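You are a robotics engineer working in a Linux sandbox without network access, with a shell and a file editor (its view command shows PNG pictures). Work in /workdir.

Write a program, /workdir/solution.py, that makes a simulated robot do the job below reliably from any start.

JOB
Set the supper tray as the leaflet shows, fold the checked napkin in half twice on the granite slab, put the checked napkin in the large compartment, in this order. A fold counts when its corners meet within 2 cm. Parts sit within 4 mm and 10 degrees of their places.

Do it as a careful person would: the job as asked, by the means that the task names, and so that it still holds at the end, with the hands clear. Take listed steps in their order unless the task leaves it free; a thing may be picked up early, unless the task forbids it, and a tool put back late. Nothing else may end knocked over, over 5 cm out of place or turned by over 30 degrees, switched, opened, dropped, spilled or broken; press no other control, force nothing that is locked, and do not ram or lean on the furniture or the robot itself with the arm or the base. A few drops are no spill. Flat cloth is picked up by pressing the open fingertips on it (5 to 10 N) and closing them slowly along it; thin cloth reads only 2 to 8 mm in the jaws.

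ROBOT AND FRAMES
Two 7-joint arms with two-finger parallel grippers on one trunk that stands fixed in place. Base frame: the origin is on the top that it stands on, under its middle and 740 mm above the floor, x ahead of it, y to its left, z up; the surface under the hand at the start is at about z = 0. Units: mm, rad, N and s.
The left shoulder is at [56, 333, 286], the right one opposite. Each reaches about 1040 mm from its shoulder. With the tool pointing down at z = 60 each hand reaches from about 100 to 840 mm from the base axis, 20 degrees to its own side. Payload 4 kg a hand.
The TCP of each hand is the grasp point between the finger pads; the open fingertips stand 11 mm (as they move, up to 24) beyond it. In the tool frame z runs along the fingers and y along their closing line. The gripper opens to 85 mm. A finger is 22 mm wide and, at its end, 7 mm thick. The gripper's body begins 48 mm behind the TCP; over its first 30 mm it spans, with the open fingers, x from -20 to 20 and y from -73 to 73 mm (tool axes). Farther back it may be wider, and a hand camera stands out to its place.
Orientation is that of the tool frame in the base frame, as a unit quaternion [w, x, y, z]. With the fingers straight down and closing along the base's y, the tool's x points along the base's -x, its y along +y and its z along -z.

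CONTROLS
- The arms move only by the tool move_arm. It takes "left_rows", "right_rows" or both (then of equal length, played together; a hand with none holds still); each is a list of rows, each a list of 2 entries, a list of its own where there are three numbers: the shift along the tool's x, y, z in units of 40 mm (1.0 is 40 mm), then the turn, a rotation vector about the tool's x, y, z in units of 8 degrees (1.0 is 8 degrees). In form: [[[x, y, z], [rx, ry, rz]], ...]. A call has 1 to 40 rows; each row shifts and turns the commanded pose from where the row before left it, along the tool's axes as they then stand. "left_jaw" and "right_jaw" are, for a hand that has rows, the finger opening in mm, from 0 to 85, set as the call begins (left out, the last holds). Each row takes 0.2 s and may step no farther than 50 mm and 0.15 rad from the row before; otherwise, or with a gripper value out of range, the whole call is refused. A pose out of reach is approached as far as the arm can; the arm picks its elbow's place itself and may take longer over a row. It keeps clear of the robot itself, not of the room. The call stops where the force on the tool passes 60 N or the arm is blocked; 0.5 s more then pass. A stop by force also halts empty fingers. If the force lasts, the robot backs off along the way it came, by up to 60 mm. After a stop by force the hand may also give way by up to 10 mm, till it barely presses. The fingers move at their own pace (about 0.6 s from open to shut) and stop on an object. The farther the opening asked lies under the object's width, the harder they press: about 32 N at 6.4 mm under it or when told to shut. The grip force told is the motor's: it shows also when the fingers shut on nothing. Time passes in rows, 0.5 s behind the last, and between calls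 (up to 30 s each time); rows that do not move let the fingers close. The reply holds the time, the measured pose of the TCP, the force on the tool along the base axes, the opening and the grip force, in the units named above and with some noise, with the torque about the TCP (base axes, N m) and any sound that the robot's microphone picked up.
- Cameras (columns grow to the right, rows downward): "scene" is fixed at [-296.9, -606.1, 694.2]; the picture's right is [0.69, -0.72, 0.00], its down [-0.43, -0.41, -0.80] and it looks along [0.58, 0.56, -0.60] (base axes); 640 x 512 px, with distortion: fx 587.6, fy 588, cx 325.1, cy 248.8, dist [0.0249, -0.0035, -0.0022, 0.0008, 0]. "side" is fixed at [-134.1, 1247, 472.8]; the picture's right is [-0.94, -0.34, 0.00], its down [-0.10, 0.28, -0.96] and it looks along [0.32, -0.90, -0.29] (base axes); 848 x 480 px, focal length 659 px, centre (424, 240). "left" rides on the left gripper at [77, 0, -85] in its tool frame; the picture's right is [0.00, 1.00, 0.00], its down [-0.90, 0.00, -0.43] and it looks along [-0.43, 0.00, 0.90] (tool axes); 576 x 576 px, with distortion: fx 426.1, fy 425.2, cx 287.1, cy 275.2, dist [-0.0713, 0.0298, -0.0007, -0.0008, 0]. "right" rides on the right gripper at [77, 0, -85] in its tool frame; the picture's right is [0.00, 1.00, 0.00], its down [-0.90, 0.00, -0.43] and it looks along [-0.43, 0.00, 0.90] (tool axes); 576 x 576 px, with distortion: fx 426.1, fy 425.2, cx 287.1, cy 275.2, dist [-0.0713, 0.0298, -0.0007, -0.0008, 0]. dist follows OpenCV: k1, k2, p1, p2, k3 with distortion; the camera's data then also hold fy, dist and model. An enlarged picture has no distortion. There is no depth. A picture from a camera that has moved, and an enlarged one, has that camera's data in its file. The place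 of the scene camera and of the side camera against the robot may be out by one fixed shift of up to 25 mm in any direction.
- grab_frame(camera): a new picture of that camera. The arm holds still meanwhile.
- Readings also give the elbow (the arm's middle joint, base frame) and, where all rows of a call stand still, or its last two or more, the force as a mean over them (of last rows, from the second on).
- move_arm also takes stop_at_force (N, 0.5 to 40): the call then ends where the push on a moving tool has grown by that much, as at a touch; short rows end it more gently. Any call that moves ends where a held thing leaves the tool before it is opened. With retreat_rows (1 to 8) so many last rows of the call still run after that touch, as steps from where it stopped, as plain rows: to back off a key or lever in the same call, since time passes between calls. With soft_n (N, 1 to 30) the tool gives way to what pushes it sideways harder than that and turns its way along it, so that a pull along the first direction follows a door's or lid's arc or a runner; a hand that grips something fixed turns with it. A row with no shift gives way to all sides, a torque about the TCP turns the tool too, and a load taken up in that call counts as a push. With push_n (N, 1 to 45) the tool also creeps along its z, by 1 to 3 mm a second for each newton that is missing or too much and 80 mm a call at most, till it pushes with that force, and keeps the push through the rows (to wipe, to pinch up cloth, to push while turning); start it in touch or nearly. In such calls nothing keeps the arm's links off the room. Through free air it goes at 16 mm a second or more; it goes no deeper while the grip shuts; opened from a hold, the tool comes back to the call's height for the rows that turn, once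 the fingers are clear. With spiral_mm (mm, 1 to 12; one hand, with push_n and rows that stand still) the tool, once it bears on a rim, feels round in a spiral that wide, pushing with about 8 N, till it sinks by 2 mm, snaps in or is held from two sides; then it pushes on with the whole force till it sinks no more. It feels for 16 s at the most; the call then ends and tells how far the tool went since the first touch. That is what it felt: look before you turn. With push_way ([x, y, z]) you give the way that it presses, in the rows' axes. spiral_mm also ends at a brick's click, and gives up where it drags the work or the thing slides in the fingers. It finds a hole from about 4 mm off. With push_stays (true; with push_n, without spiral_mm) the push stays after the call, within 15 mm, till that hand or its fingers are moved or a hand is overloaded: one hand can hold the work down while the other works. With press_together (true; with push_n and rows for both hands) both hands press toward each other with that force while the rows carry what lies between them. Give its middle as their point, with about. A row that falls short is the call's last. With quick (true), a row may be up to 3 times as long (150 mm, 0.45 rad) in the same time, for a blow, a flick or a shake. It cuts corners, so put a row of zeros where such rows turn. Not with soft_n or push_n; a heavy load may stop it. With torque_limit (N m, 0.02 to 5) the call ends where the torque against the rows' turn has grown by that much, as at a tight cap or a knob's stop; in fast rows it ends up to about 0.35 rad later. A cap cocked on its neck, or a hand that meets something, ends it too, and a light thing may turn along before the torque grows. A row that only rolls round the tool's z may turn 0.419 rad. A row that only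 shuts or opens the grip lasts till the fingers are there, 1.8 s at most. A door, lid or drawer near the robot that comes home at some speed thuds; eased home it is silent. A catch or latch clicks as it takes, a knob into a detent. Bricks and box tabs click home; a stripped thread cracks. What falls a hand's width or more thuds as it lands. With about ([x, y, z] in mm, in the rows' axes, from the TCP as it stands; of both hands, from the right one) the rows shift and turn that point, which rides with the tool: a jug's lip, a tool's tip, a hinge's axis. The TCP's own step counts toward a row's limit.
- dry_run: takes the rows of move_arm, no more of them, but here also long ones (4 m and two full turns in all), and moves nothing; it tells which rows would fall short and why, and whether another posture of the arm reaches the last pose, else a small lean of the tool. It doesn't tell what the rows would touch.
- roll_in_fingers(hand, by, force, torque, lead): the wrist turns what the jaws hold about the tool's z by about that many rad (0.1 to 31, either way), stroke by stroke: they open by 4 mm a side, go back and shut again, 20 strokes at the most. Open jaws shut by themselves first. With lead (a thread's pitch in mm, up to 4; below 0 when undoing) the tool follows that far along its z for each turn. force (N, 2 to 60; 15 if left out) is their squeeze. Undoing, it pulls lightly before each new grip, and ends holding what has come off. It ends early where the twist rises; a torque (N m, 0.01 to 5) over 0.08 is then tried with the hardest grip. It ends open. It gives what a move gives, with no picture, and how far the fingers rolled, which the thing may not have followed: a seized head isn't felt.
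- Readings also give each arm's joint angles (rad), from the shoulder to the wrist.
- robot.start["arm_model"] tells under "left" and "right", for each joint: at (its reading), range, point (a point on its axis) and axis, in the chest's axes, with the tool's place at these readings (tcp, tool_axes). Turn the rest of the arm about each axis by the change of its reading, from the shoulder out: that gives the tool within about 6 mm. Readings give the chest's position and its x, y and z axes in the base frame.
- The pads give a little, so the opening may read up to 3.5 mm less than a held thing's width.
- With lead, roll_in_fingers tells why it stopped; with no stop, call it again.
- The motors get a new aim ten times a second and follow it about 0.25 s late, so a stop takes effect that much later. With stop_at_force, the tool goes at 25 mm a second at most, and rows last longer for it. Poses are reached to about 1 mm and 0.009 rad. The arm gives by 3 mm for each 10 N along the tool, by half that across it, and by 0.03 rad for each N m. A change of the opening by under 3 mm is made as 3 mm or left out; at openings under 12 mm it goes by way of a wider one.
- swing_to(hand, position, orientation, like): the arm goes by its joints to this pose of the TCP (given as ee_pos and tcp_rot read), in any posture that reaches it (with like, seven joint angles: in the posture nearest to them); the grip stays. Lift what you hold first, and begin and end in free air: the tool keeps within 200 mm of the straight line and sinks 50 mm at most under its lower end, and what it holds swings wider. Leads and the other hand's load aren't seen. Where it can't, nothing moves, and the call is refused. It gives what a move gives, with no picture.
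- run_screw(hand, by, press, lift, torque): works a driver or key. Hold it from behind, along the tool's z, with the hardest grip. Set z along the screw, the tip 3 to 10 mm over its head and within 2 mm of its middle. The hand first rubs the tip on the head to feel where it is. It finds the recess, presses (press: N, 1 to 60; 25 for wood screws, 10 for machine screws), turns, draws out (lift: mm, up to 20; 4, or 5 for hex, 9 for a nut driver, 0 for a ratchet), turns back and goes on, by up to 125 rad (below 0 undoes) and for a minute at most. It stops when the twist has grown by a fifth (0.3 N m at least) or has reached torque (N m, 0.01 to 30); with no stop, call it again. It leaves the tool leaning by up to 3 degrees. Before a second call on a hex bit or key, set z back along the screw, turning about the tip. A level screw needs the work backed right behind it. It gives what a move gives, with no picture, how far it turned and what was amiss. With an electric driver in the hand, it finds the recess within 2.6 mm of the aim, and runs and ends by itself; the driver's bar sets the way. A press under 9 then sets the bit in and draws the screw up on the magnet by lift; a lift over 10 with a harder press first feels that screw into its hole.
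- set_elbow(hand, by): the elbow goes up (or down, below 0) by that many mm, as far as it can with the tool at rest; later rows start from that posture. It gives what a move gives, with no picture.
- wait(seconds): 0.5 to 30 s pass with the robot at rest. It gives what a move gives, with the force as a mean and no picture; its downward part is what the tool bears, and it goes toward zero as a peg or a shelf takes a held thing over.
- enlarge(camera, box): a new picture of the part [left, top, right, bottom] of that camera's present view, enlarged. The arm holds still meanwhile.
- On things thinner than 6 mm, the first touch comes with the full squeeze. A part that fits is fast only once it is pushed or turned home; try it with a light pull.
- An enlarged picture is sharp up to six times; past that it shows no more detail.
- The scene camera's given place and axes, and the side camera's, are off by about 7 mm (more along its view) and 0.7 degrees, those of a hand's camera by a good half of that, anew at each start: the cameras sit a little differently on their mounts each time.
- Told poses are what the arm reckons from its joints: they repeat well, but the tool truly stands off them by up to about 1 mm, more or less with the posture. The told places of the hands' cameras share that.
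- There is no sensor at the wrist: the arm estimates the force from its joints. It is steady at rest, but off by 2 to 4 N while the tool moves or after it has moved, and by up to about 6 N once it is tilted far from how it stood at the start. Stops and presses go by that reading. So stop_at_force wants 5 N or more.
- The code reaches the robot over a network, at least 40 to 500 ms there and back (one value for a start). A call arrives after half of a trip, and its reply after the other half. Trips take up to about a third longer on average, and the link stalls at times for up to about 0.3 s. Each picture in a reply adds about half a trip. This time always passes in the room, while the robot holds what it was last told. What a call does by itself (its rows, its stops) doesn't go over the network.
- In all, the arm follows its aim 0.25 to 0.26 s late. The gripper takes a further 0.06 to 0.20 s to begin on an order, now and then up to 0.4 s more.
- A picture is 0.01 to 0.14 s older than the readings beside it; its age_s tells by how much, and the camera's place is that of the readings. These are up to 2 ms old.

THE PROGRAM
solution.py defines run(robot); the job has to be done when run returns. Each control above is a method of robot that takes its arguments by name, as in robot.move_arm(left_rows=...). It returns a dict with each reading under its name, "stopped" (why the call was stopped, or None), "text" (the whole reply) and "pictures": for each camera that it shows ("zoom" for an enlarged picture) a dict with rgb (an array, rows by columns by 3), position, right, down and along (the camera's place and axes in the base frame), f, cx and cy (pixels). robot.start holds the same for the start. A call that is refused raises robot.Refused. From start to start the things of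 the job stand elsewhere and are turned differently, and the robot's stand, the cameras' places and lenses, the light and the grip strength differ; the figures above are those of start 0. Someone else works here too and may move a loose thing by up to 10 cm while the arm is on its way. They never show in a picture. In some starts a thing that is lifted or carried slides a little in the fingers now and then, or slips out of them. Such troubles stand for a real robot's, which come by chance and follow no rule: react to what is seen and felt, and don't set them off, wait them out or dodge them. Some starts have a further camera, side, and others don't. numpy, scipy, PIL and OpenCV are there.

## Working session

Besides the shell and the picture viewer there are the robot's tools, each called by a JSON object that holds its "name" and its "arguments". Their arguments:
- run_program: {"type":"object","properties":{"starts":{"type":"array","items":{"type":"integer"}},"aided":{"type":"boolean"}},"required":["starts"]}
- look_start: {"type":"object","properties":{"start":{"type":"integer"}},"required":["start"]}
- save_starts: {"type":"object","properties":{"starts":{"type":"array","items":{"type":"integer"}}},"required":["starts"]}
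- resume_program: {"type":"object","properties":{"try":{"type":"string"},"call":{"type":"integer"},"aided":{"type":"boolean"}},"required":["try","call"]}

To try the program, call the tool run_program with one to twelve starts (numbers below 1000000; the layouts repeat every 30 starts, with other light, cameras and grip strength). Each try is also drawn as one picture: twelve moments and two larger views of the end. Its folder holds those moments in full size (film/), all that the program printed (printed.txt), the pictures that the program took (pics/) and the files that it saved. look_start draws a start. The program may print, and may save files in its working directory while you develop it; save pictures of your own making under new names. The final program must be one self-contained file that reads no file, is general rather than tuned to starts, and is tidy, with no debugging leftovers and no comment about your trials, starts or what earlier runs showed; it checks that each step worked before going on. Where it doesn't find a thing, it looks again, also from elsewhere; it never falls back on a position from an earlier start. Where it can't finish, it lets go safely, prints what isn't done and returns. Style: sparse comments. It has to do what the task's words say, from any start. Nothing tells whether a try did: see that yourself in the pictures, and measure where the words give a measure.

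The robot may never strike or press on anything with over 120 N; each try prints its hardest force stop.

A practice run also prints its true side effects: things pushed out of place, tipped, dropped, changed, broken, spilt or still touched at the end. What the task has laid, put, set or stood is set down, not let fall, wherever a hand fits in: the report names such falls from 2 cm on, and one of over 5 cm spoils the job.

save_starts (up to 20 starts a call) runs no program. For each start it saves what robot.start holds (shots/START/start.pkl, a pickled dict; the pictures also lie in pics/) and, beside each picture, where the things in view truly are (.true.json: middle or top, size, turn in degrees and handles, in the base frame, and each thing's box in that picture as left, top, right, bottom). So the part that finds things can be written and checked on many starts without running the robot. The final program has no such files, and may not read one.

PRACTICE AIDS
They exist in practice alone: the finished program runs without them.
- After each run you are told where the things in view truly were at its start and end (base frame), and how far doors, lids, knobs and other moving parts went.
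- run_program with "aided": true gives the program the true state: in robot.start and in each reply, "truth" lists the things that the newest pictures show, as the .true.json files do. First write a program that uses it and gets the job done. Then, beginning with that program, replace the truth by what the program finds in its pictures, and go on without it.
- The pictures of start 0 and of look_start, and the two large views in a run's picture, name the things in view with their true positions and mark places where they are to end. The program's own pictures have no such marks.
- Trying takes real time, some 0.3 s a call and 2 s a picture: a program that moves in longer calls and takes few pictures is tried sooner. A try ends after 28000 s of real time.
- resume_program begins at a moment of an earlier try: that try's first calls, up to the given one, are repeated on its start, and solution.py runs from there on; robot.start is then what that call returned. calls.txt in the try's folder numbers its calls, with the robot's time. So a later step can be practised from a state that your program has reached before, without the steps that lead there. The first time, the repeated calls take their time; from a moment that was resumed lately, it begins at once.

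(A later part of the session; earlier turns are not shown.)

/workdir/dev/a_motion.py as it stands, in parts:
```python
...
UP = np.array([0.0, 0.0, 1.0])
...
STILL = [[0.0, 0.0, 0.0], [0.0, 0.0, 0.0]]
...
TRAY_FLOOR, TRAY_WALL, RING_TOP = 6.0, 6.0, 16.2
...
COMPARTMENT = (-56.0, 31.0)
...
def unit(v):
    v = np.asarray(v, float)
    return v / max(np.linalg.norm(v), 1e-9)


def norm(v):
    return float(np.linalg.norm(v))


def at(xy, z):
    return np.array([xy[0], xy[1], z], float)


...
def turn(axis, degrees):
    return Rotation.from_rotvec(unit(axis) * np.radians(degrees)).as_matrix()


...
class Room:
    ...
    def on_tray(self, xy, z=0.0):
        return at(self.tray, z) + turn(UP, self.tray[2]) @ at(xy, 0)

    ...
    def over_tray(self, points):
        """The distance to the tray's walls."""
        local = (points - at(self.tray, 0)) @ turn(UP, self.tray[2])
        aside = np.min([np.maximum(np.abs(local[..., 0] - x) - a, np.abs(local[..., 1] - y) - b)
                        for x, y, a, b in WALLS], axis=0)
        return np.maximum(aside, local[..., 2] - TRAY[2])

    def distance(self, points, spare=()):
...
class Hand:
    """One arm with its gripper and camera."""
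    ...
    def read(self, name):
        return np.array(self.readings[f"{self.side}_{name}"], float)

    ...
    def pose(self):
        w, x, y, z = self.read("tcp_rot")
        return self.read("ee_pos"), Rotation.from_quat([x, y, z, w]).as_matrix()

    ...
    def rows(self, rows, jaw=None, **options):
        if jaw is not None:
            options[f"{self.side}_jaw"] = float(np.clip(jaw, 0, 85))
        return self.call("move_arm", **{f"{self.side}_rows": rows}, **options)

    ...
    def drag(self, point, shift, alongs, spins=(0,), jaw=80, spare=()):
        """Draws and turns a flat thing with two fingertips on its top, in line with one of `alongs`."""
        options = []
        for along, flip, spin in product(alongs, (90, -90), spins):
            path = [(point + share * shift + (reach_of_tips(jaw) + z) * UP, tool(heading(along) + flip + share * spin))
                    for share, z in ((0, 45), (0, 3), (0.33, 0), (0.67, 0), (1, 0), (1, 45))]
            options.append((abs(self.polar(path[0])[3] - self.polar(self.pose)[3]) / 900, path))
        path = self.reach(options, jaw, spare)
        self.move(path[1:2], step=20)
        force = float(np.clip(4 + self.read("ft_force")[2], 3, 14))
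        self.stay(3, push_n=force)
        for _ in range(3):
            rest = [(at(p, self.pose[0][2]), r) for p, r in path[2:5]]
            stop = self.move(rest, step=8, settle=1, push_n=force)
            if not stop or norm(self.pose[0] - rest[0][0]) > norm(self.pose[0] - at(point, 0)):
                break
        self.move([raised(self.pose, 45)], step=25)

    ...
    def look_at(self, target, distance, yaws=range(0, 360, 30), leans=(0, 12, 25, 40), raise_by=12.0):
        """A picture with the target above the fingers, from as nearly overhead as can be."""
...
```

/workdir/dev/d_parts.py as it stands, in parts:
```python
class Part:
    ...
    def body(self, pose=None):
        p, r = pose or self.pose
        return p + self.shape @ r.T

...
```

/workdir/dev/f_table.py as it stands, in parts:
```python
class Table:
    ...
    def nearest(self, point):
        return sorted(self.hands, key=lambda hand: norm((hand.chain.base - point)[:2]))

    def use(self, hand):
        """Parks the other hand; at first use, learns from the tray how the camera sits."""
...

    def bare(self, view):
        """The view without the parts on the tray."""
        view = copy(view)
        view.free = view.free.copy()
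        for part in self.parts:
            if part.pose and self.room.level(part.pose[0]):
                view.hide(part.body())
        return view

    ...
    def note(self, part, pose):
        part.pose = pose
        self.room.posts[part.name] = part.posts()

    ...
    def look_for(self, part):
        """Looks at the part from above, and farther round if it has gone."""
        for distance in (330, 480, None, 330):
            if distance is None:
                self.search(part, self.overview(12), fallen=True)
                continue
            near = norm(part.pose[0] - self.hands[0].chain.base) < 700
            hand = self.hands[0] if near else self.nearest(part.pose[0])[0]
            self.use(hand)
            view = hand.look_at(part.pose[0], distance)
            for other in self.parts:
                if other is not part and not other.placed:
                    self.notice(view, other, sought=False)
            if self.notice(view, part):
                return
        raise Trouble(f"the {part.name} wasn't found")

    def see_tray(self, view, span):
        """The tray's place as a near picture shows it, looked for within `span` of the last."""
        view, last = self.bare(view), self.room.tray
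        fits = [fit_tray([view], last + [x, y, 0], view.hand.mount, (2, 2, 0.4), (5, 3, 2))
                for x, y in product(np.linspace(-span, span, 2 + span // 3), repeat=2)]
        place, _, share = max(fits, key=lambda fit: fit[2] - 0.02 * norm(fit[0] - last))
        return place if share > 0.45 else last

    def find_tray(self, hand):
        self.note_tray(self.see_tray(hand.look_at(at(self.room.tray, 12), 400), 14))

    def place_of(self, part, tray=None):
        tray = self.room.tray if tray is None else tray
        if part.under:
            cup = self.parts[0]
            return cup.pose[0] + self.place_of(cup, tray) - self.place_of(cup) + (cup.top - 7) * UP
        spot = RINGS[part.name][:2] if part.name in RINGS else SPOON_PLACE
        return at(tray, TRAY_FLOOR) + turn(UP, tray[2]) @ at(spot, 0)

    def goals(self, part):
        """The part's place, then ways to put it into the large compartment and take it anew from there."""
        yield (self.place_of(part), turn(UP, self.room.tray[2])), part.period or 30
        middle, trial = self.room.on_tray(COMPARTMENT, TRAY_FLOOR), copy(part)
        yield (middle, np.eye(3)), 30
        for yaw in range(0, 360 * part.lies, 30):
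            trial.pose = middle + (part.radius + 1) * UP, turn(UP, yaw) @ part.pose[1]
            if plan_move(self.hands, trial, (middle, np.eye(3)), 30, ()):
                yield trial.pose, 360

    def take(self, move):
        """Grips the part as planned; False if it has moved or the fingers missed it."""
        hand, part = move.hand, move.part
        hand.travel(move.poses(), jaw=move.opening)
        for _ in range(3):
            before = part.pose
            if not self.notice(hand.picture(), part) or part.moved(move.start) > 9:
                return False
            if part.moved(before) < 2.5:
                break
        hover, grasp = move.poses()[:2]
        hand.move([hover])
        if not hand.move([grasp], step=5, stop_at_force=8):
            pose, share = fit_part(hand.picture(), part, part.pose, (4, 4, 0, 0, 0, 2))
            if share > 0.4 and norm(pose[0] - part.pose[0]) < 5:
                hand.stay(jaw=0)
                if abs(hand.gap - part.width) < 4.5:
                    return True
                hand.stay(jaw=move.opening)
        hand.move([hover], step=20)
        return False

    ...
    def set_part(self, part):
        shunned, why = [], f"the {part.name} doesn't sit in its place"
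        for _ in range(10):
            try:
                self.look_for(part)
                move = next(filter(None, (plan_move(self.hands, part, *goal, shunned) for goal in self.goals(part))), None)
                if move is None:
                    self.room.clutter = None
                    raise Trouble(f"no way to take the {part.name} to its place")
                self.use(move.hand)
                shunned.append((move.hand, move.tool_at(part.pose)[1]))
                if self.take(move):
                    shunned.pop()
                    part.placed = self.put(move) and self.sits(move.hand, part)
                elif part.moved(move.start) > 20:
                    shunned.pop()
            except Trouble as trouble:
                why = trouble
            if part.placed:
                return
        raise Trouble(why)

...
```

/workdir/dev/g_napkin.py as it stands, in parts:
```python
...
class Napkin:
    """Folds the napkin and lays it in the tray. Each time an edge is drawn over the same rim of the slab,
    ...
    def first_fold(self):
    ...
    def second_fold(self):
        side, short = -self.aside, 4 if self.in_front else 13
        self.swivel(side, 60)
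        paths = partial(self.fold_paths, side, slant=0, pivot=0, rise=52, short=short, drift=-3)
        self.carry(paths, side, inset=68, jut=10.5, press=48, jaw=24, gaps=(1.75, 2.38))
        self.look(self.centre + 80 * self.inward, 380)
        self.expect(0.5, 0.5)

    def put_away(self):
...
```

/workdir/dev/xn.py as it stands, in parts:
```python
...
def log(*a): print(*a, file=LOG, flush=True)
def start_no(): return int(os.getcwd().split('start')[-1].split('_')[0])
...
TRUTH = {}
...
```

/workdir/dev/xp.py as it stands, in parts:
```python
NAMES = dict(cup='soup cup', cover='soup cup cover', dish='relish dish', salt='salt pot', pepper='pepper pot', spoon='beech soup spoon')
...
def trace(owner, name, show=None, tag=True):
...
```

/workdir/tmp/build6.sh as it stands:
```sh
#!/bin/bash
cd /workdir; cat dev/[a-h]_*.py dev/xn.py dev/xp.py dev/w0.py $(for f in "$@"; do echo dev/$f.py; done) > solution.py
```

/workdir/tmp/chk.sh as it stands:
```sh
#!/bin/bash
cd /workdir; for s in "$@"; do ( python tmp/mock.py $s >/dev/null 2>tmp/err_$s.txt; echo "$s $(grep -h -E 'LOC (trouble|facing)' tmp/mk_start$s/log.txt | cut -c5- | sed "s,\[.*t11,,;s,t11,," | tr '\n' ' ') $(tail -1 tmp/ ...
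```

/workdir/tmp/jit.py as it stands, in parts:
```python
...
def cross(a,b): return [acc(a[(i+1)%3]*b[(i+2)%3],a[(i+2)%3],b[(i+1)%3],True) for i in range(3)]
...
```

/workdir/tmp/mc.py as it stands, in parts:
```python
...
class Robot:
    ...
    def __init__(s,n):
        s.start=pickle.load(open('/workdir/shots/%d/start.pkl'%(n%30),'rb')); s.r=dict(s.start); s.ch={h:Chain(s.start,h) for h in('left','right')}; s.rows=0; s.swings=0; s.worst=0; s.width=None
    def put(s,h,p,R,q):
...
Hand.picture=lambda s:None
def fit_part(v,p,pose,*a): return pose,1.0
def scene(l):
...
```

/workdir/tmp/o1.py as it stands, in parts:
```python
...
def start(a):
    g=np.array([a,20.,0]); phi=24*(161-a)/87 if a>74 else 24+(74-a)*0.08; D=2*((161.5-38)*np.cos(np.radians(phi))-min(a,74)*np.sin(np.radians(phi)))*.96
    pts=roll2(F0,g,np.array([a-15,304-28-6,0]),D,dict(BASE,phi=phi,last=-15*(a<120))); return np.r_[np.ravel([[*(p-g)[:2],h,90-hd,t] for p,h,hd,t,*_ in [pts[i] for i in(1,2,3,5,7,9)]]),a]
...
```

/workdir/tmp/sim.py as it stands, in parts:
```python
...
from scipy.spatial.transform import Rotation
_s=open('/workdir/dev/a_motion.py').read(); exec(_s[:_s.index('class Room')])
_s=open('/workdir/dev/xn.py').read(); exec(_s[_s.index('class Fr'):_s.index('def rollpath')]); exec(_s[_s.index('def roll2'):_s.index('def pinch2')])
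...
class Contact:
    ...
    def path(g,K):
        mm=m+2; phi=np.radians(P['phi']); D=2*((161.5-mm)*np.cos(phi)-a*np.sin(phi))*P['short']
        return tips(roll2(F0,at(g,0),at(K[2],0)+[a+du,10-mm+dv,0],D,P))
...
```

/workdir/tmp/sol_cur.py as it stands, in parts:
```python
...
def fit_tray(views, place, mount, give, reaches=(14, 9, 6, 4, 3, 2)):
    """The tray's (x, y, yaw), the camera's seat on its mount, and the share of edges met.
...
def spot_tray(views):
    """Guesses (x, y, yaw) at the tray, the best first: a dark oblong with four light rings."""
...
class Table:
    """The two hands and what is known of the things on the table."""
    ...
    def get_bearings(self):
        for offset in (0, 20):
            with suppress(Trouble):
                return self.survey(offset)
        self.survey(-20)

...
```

```bash
cd /workdir; python - <<'E'
def sub(f,a,b,n=1):
    s=open('dev/'+f).read(); assert s.count(a)>=1,(f,a); open('dev/'+f,'w').write(s.replace(a,b) if n==0 else s.replace(a,b,n))
sub('a_motion.py','''            rest = [(at(p, self.pose[0][2]), r) for p, r in path[2:5]]
            stop = self.move(rest, step=8, settle=1, push_n=force)
            if not stop or norm(self.pose[0] - rest[0][0]) > norm(self.pose[0] - at(point, 0)):
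                break
''','''            done = np.argmin([norm((p - self.pose[0])[:2]) + 100 * norm(r - self.pose[1]) for p, r in path[1:4]])
            rest = [(at(p, self.pose[0][2]), r) for p, r in path[2 + done:5]]
            if not self.move(rest, step=8, settle=1, push_n=force):
                break
''')
sub('f_table.py','''        place, _, share = max(fits, key=lambda fit: fit[2] - 0.02 * norm(fit[0] - last))
        return place if share > 0.45 else last
''','''        place, _, share = max(fits, key=lambda fit: fit[2] - 0.02 * norm(fit[0] - last))
        if share < 0.7 and span > 5:
            fits = [fit_tray([view], guess, view.hand.mount, (10, 10, 2)) for guess in spot_tray([view])[:3]]
            place, _, share = max(fits + [(place, None, share + 0.1)], key=lambda fit: fit[2])
        return place if share > 0.55 else last
''')
sub('f_table.py','''        """The part's place, then ways to put it into the large compartment and take it anew from there."""
        yield (self.place_of(part), turn(UP, self.room.tray[2])), part.period or 30
        middle, trial = self.room.on_tray(COMPARTMENT, TRAY_FLOOR), copy(part)
        yield (middle, np.eye(3)), 30
        for yaw in range(0, 360 * part.lies, 30):
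''','''        """The part's place, then free spots to put it down and take it anew from."""
        yield (self.place_of(part), turn(UP, self.room.tray[2])), part.period or 30
        middle, trial = self.room.on_tray(COMPARTMENT, TRAY_FLOOR), copy(part)
        spots = [at(xy, 0) for xy in product((330, 260, 420), (0, -110, 110))]
        for spot in [middle] + [spot for spot in spots if self.room.distance(at(spot, 12), (part.name, "table")) > 70]:
            if part.lies or norm(spot - part.pose[0]) > 60:
                yield (spot, np.eye(3)), 30
        for yaw in range(0, 360 * part.lies, 30):
''')
sub('f_table.py','''    def take(self, move):''','''    def loosen(self, spoon):
        """Draws the spoon away from a wall that leaves no room for a finger; False if there is no such wall."""
        p, r = spoon.pose
        handle, shift = p + np.outer([-30, 0, 22], r[:, 0]), 13 * unit(np.cross(UP, r[:, 0]))
        here, left, right = (self.room.over_tray(handle + k * shift - 6 * UP).mean() for k in (0, 1, -1))
        if here > 19 or max(left, right) < here + 7:
            return False
        hand, shift = self.hand_for(p), shift * np.sign(left - right)
        hand.drag(p + 0.3 * shift + 12 * UP, shift, [r[:, 0]], jaw=30, spare=("tray", spoon.name))
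        self.note(spoon, (p + shift, r))
        return True

    def take(self, move):''')
sub('f_table.py','''            near = norm(part.pose[0] - self.hands[0].chain.base) < 700
            hand = self.hands[0] if near else self.nearest(part.pose[0])[0]
            self.use(hand)
            view = hand.look_at(part.pose[0], distance)
''','''            view = self.hand_for(part.pose[0]).look_at(part.pose[0], distance)
''')
sub('f_table.py','''    def bare(self, view):''','''    def hand_for(self, point):
        """The tray's hand, unless the point is too far for it."""
        hand = self.hands[0] if norm(point - self.hands[0].chain.base) < 700 else self.nearest(point)[0]
        self.use(hand)
        return hand

    def bare(self, view):''')
sub('f_table.py','''                self.look_for(part)
                move =''','''                self.look_for(part)
                with suppress(Trouble):
                    if isinstance(part, Spoon) and self.loosen(part):
                        self.look_for(part)
                move =''')
E
cd tmp; sed -i 's/^def fit_part(v,p,pose,\*a): return pose,1.0/def fit_part(v,p,pose,*a): return pose,1.0/' mc.py; sed -i "s/s.r=dict(s.start); s.ch/s.r=dict(s.start); s.ch/" mc.py; head -c 900 vl.py; (timeout 280 python mc2.py 0 30 > mc2a.txt 2>&1 &) ; timeout 280 python mc.py 1 2; cat mc2a.txt
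```

```text
import json,cv2,numpy as np,glob,sys,pickle,time
for _f in sorted(glob.glob('/workdir/dev/[a-h]_*.py')): exec(open(_f).read())
sys.path.insert(0,'/workdir/tmp'); from mont import mont
np.set_printoptions(precision=1, suppress=True, linewidth=200)
def loadpic(f):
    j=json.load(open(f[:-4]+'.json')); j['rgb']=cv2.imread(f)[...,::-1]; return j
def plan_view(V,c,half,z,res=1.0):
    g=np.arange(-half,half,res); X,Y=np.meshgrid(c[0]-g,c[1]-g,indexing='ij')
    return np.ascontiguousarray(V.sample(np.stack([X,Y,np.full_like(X,z)],-1))[...,::-1])
def plan_px(P,c,half,res): P=np.atleast_2d(P); return np.stack([(c[1]+half-P[:,1])/res,(c[0]+half-P[:,0])/res],1).round().astype(np.int32)
def pics(run): return sorted(f for f in glob.glob(f'/workdir/runs/{run}/pics/*.png') if '/000_' not in f)
def tagged(run):
    tags=[l.split()[1:] for l in open(f'/workdir/runs/{run}/log.txt') if l.startswith('PIC1 cup 4 0.9 5s | cover 4 0.6 2s | dish 4 0.5 2s | salt 4 0.2 3s | pepper 4 0.5 2s | spoon 4 0.8 2s 823 5
0 salt [ 38.5 253.3  17.6] 106 ok [('left', -86, [442.0, 71.0, 6.0])] 0.9 2s
1 pepper [ 10.3 373.1  17.6] -38 ok [('right', -8, [302.0, -404.0, 23.0]), ('left', -86, [302.0, -404.0, 6.0]), ('right', -96, [483.0, -543.0, 6.0])] 0.9 12s
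2 spoon [-14.  155.2   0. ] 0 ok [('left', -99, [294.0, 95.0, 6.0])] 1.1 2s
```

```bash
cd /workdir; cat > dev/w6.py <<'E'

RNG = np.random.default_rng(start_no()); DROP = [None]; DROPPED = set()
_put0 = Table.put
def _put1(T, move):
    DROP[0] = move.part if move.part.name not in DROPPED and RNG.random() < (0.7 if move.part.name == 'spoon' else 0.35) else None
    DROPPED.add(move.part.name)
    return _put0(T, move)
Table.put = _put1
_rows0 = Hand.rows
def _rows1(H, rows, jaw=None, **o):
    part, DROP[0] = DROP[0], None
    if part is None or len(rows) < 8: return _rows0(H, rows, jaw, **o)
    k = int(RNG.integers(3 if part.name != 'spoon' else len(rows) // 2, len(rows) - 1))
    if part.name == 'cover': k = 3
    r = _rows0(H, rows[:k], jaw, **o)
    if r['stopped']: return r
    _rows0(H, rows[k:k + 2], H.gap + 8); r = _rows0(H, [STILL], 0)
    log('LOC INJECT', part.name, k, len(rows), H.pose[0] - at(H.room.tray, 0), H.gap)
    return dict(r, stopped='injected')
Hand.rows = _rows1
trace(Table, 'loosen', lambda r, p, *a: r or None)
trace(Table, 'notice', lambda r, p, T, v, *a: None if not r or p.pose[1][2, 2] > 0.99 else 'ax %s err %s' % ((100 * p.pose[1][:, 2]).round(), p.body().mean(axis=0) - TRUTH[NAMES[p.name]]['centre']), False)
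def run(robot):
    for x in robot.start.get('truth', []): TRUTH[x['name']] = x
    T = Table(robot); N = Napkin(T); T.get_bearings()
    for step in [partial(T.set_part, p) for p in T.parts] + [T.check]:
        try: step()
        except (Trouble, robot.Refused) as e: log('LOC FAILED', e)
        if T.hands[0].readings['time'] > 620: break
    log('LOC tray done', T.hands[0].readings['time'])
    try: N.first_fold(); N.second_fold(); N.put_away()
    except (Trouble, robot.Refused) as e: log('LOC trouble', e)
E
sleep 100; cat tmp/mc2a.txt; cat tmp/tr.py | head -40; cat tmp/mock.py | head -50
```

```text
0 salt [ 38.5 253.3  17.6] 106 ok [('left', -86, [442.0, 71.0, 6.0])] 0.9 2s
1 pepper [ 10.3 373.1  17.6] -38 ok [('right', -8, [302.0, -404.0, 23.0]), ('left', -86, [302.0, -404.0, 6.0]), ('right', -96, [483.0, -543.0, 6.0])] 0.9 12s
2 spoon [-14.  155.2   0. ] 0 ok [('left', -99, [294.0, 95.0, 6.0])] 1.1 2s
3 salt [-132.8   -9.8   23.6] -162 FAIL no way to take the salt to its place [] 0.7 34s
4 pepper [-130.8  190.3   17.6] 46 ok [('left', -78, [302.0, -191.0, 23.0]), ('left', -86, [302.0, -191.0, 6.0]), ('right', -100, [483.0, -330.0, 6.0])] 0.8 50s
5 spoon [-40.9 156.5   0. ] 0 ok [('right', -96, [294.0, -329.0, 6.0])] 0.3 2s
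6 salt [-33.3 393.9  17.6] 138 ok [('right', -78, [442.0, -495.0, 6.0])] 0.8 3s
7 pepper [ 46.  343.7  17.6] -171 ok [('left', -8, [337.0, 268.0, 23.0]), ('right', -78, [518.0, 129.0, 6.0])] 0.9 3s
8 spoon [-58.6 158.8   0. ] 0 ok [('left', -99, [294.0, 95.0, 6.0])] 1.0 2s
9 salt [ 93.1 245.1  17.6] -120 ok [('right', -8, [302.0, -404.0, 23.0]), ('right', -86, [442.0, -495.0, 6.0])] 1.0 3s
10 pepper [ 66.  313.4  17.6] 63 ok [('left', -78, [483.0, 94.0, 6.0])] 1.3 2s
11 spoon [-33.2 155.3   0. ] 0 ok [('left', -100, [294.0, 24.0, 6.0])] 1.3 1s
12 salt [-73.2 372.6  17.6] -22 ok [('right', -78, [442.0, -282.0, 6.0])] 0.4 3s
13 pepper [122.3 319.8  17.6] -158 ok [('left', -8, [337.0, 197.0, 23.0]), ('right', -78, [337.0, 197.0, 6.0]), ('left', -100, [518.0, 58.0, 6.0])] 1.2 5s
14 spoon [-24.  158.5   0. ] 0 ok [('right', -99, [294.0, -542.0, 6.0])] 0.5 2s
15 salt [ 66.9 299.4  17.6] 34 ok [('left', -8, [302.0, 162.0, 23.0]), ('left', -86, [302.0, 162.0, 6.0]), ('left', -100, [442.0, 71.0, 6.0])] 0.8 4s
16 pepper [-45.2 196.4  17.6] -82 ok [('right', -78, [330.0, 0.0, 0.0]), ('right', -100, [483.0, -543.0, 6.0])] 0.9 5s
import sys, glob, re
for d in sorted(glob.glob(f'/workdir/runs/{sys.argv[1]}_*')):
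    out = ''
    for l in open(d + '/log.txt'):
        if not l.startswith('LOC'): continue
        l = l[4:].strip().replace(', ', ',').replace("'", '').replace(': ', ':'); w = l.split()
        if w[0] == 'variant': out += ('\n   ' if '{' in l else d[-5:] + ' ') + w[1] + ' '
        elif w[0] in ('one', 'two'): out += l.split(' {')[0] + ' | '
        elif w[0] == 'shut': out += 'g' + w[1] + ' '
        elif w[0] == 'trace': out += '<' + l[6:] + '> '
        elif w[0] == 'drag': out += 'd'
        elif w[0] == 'facing': out += 'f' + w[1] + ' '
        elif w[0] in ('drawn', 'laid', 'end'): out += l.replace('size:', '').replace('drawn ', '') + ' '
        elif w[0] in ('trouble', 'dbg', 'stopped'): out += l[:int(sys.argv[2]) if len(sys.argv) > 2 else 60] + ' '
    print(out)
    for l in open(d + '/printed.txt'):
        if 'Error' in l: print('   ', l.strip())
import pickle,sys,os,importlib.util,numpy as np,json,cv2,time
from scipy.spatial.transform import Rotation
spec=importlib.util.spec_from_file_location('solution','/workdir/solution.py')
os.makedirs('/workdir/tmp/mk_start%s'%sys.argv[1],exist_ok=True); os.chdir('/workdir/tmp/mk_start%s'%sys.argv[1]); open('log.txt','w').close()
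S=importlib.util.module_from_spec(spec); spec.loader.exec_module(S)
class Robot:
    class Refused(Exception): pass
    def __init__(s,n):
        s.start=pickle.load(open('/workdir/shots/%d/start.pkl'%(n%30),'rb')); s.r=dict(s.start); s.ch={h:S.Chain(s.start,h) for h in('left','right')}; s.n=0
        s.t0=list({t['name']:t for c in ('right','left','scene','side') for t in json.load(open('/workdir/shots/%d/pics/000_%s.true.json'%(n%30,c)))['things']}.values()); s.held=None
        s.c=np.array([t for t in s.t0 if t['name']=='checked napkin'][0]['own_corners']); s.start['truth']=s.truth(); s.rows=0; s.mid=s.c.mean(0); s.size=np.array([161.,161.]); s.yaw=0
    def truth(s):
        out=[dict(t) for t in s.t0]
        for t in out:
            if t['name']=='checked napkin': t['own_corners']=s.c.tolist()
        return out
    def out(s,text=""):
        s.c[:,2]=30 if os.environ.get("UP") else s.c[:,2]
        s.r.update(text=text,stopped=None,truth=s.truth()); return dict(s.r)
    def put(s,h,p,R,q):
        x,y,z,w=Rotation.from_matrix(R).as_quat(); s.r[h+'_ee_pos']=p.round(1).tolist(); s.r[h+'_tcp_rot']=[w,x,y,z]; s.r[h+'_joint angles']=q.tolist()
    def move_arm(s,**k):
        for h in('left','right'):
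            if h+'_rows' not in k: continue
            p=np.array(s.r[h+'_ee_pos'])
            w,x,y,z=s.r[h+'_tcp_rot']; R=Rotation.from_quat([x,y,z,w]).as_matrix()
            W={'soup cup':5,'soup cup cover':22,'relish dish':51,'salt pot':31,'pepper pot':31,'beech soup spoon':12}
            near=min((t for t in s.t0 if t['name'] in W),key=lambda t:abs(np.linalg.norm((t['centre']-p-15*R[:,2])[:2])-39*(t['name']=='soup cup')))
            if s.held and k.get(h+'_jaw',0)>5:
                t=s.held[0]; z0=66 if 'cover' in t['name'] else 6; t['centre'][2]=z0+t['size'][2]/2; t['foot_top_z']=[z0,z0+t['size'][2]]; s.held=None; s.r[h+'_finger_gap']=k[h+'_jaw']
            elif k.get(h+'_jaw',9)<5 and np.linalg.norm(near['centre']-p)<75:
                s.held=(near,R.T@(near['centre']-p),near['yaw']-S.heading(R[:,1])); s.r[h+'_finger_gap']=W[near['name']]
            elif h+'_jaw' in k:
                if s.r[h+'_finger_gap']>5 and k[h+'_jaw']<5: s.g=p
                if s.r[h+'_finger_gap']<5 and k[h+'_jaw']>5 and p[2]<80:
                    d=(p-s.g)[:2]; ax=int(abs(d[1])>abs(d[0])); sg=np.sign(d[ax]); c=s.c.copy()
                    if s.n<2:
                        for i in range(4):
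                            if (c[i,ax]-c[:,ax].mean())*sg<0:
                                j=min((j for j in range(4) if (c[j,ax]-c[:,ax].mean())*sg>0),key=lambda j:abs(c[j,1-ax]-c[i,1-ax])); s.c[i]=c[j]
                        s.mid[ax]+=sg*81; s.size[ax]/=2
                    else: s.mid[:2]=p[:2]+80*S.unit(S.at(R[:,2],0))[:2]
                    s.n+=1
                s.r[h+'_finger_gap']=max(k[h+'_jaw'],(1.6,2.0,2.9)[min(s.n,2)])
            w,x,y,z=s.r[h+'_tcp_rot']; R=Rotation.from_quat([x,y,z,w]).as_matrix(); q=np.array([s.r[h+'_joint angles']])
            assert 1<=len(k[h+'_rows'])<=40
            for d,r in k[h+'_rows']:
                assert np.linalg.norm(d)*40<=50*(1+2*k.get("quick",0)) and np.linalg.norm(r)*8<=8.6*(1+2*k.get("quick",0)); s.rows+=1
                p=p+R@np.array(d)*40; R=R@Rotation.from_rotvec(np.radians(8*np.array(r))).as_matrix(); q,_,_=s.ch[h].approach(q,(p,R),3)
            if k.get('push_n') and s.r[h+'_finger_gap']>60:
```

```bash
cd /workdir; pkill -f mc2.py; bash tmp/build6.sh w1; timeout 400 bash tmp/chk.sh 1 0; bash tmp/build6.sh w6; python -c "
import ast;ast.parse(open('solution.py').read())"; python -m pyflakes solution.py 2>/dev/null | head
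```

```text
0 facing -91  
1 facing -91  
```

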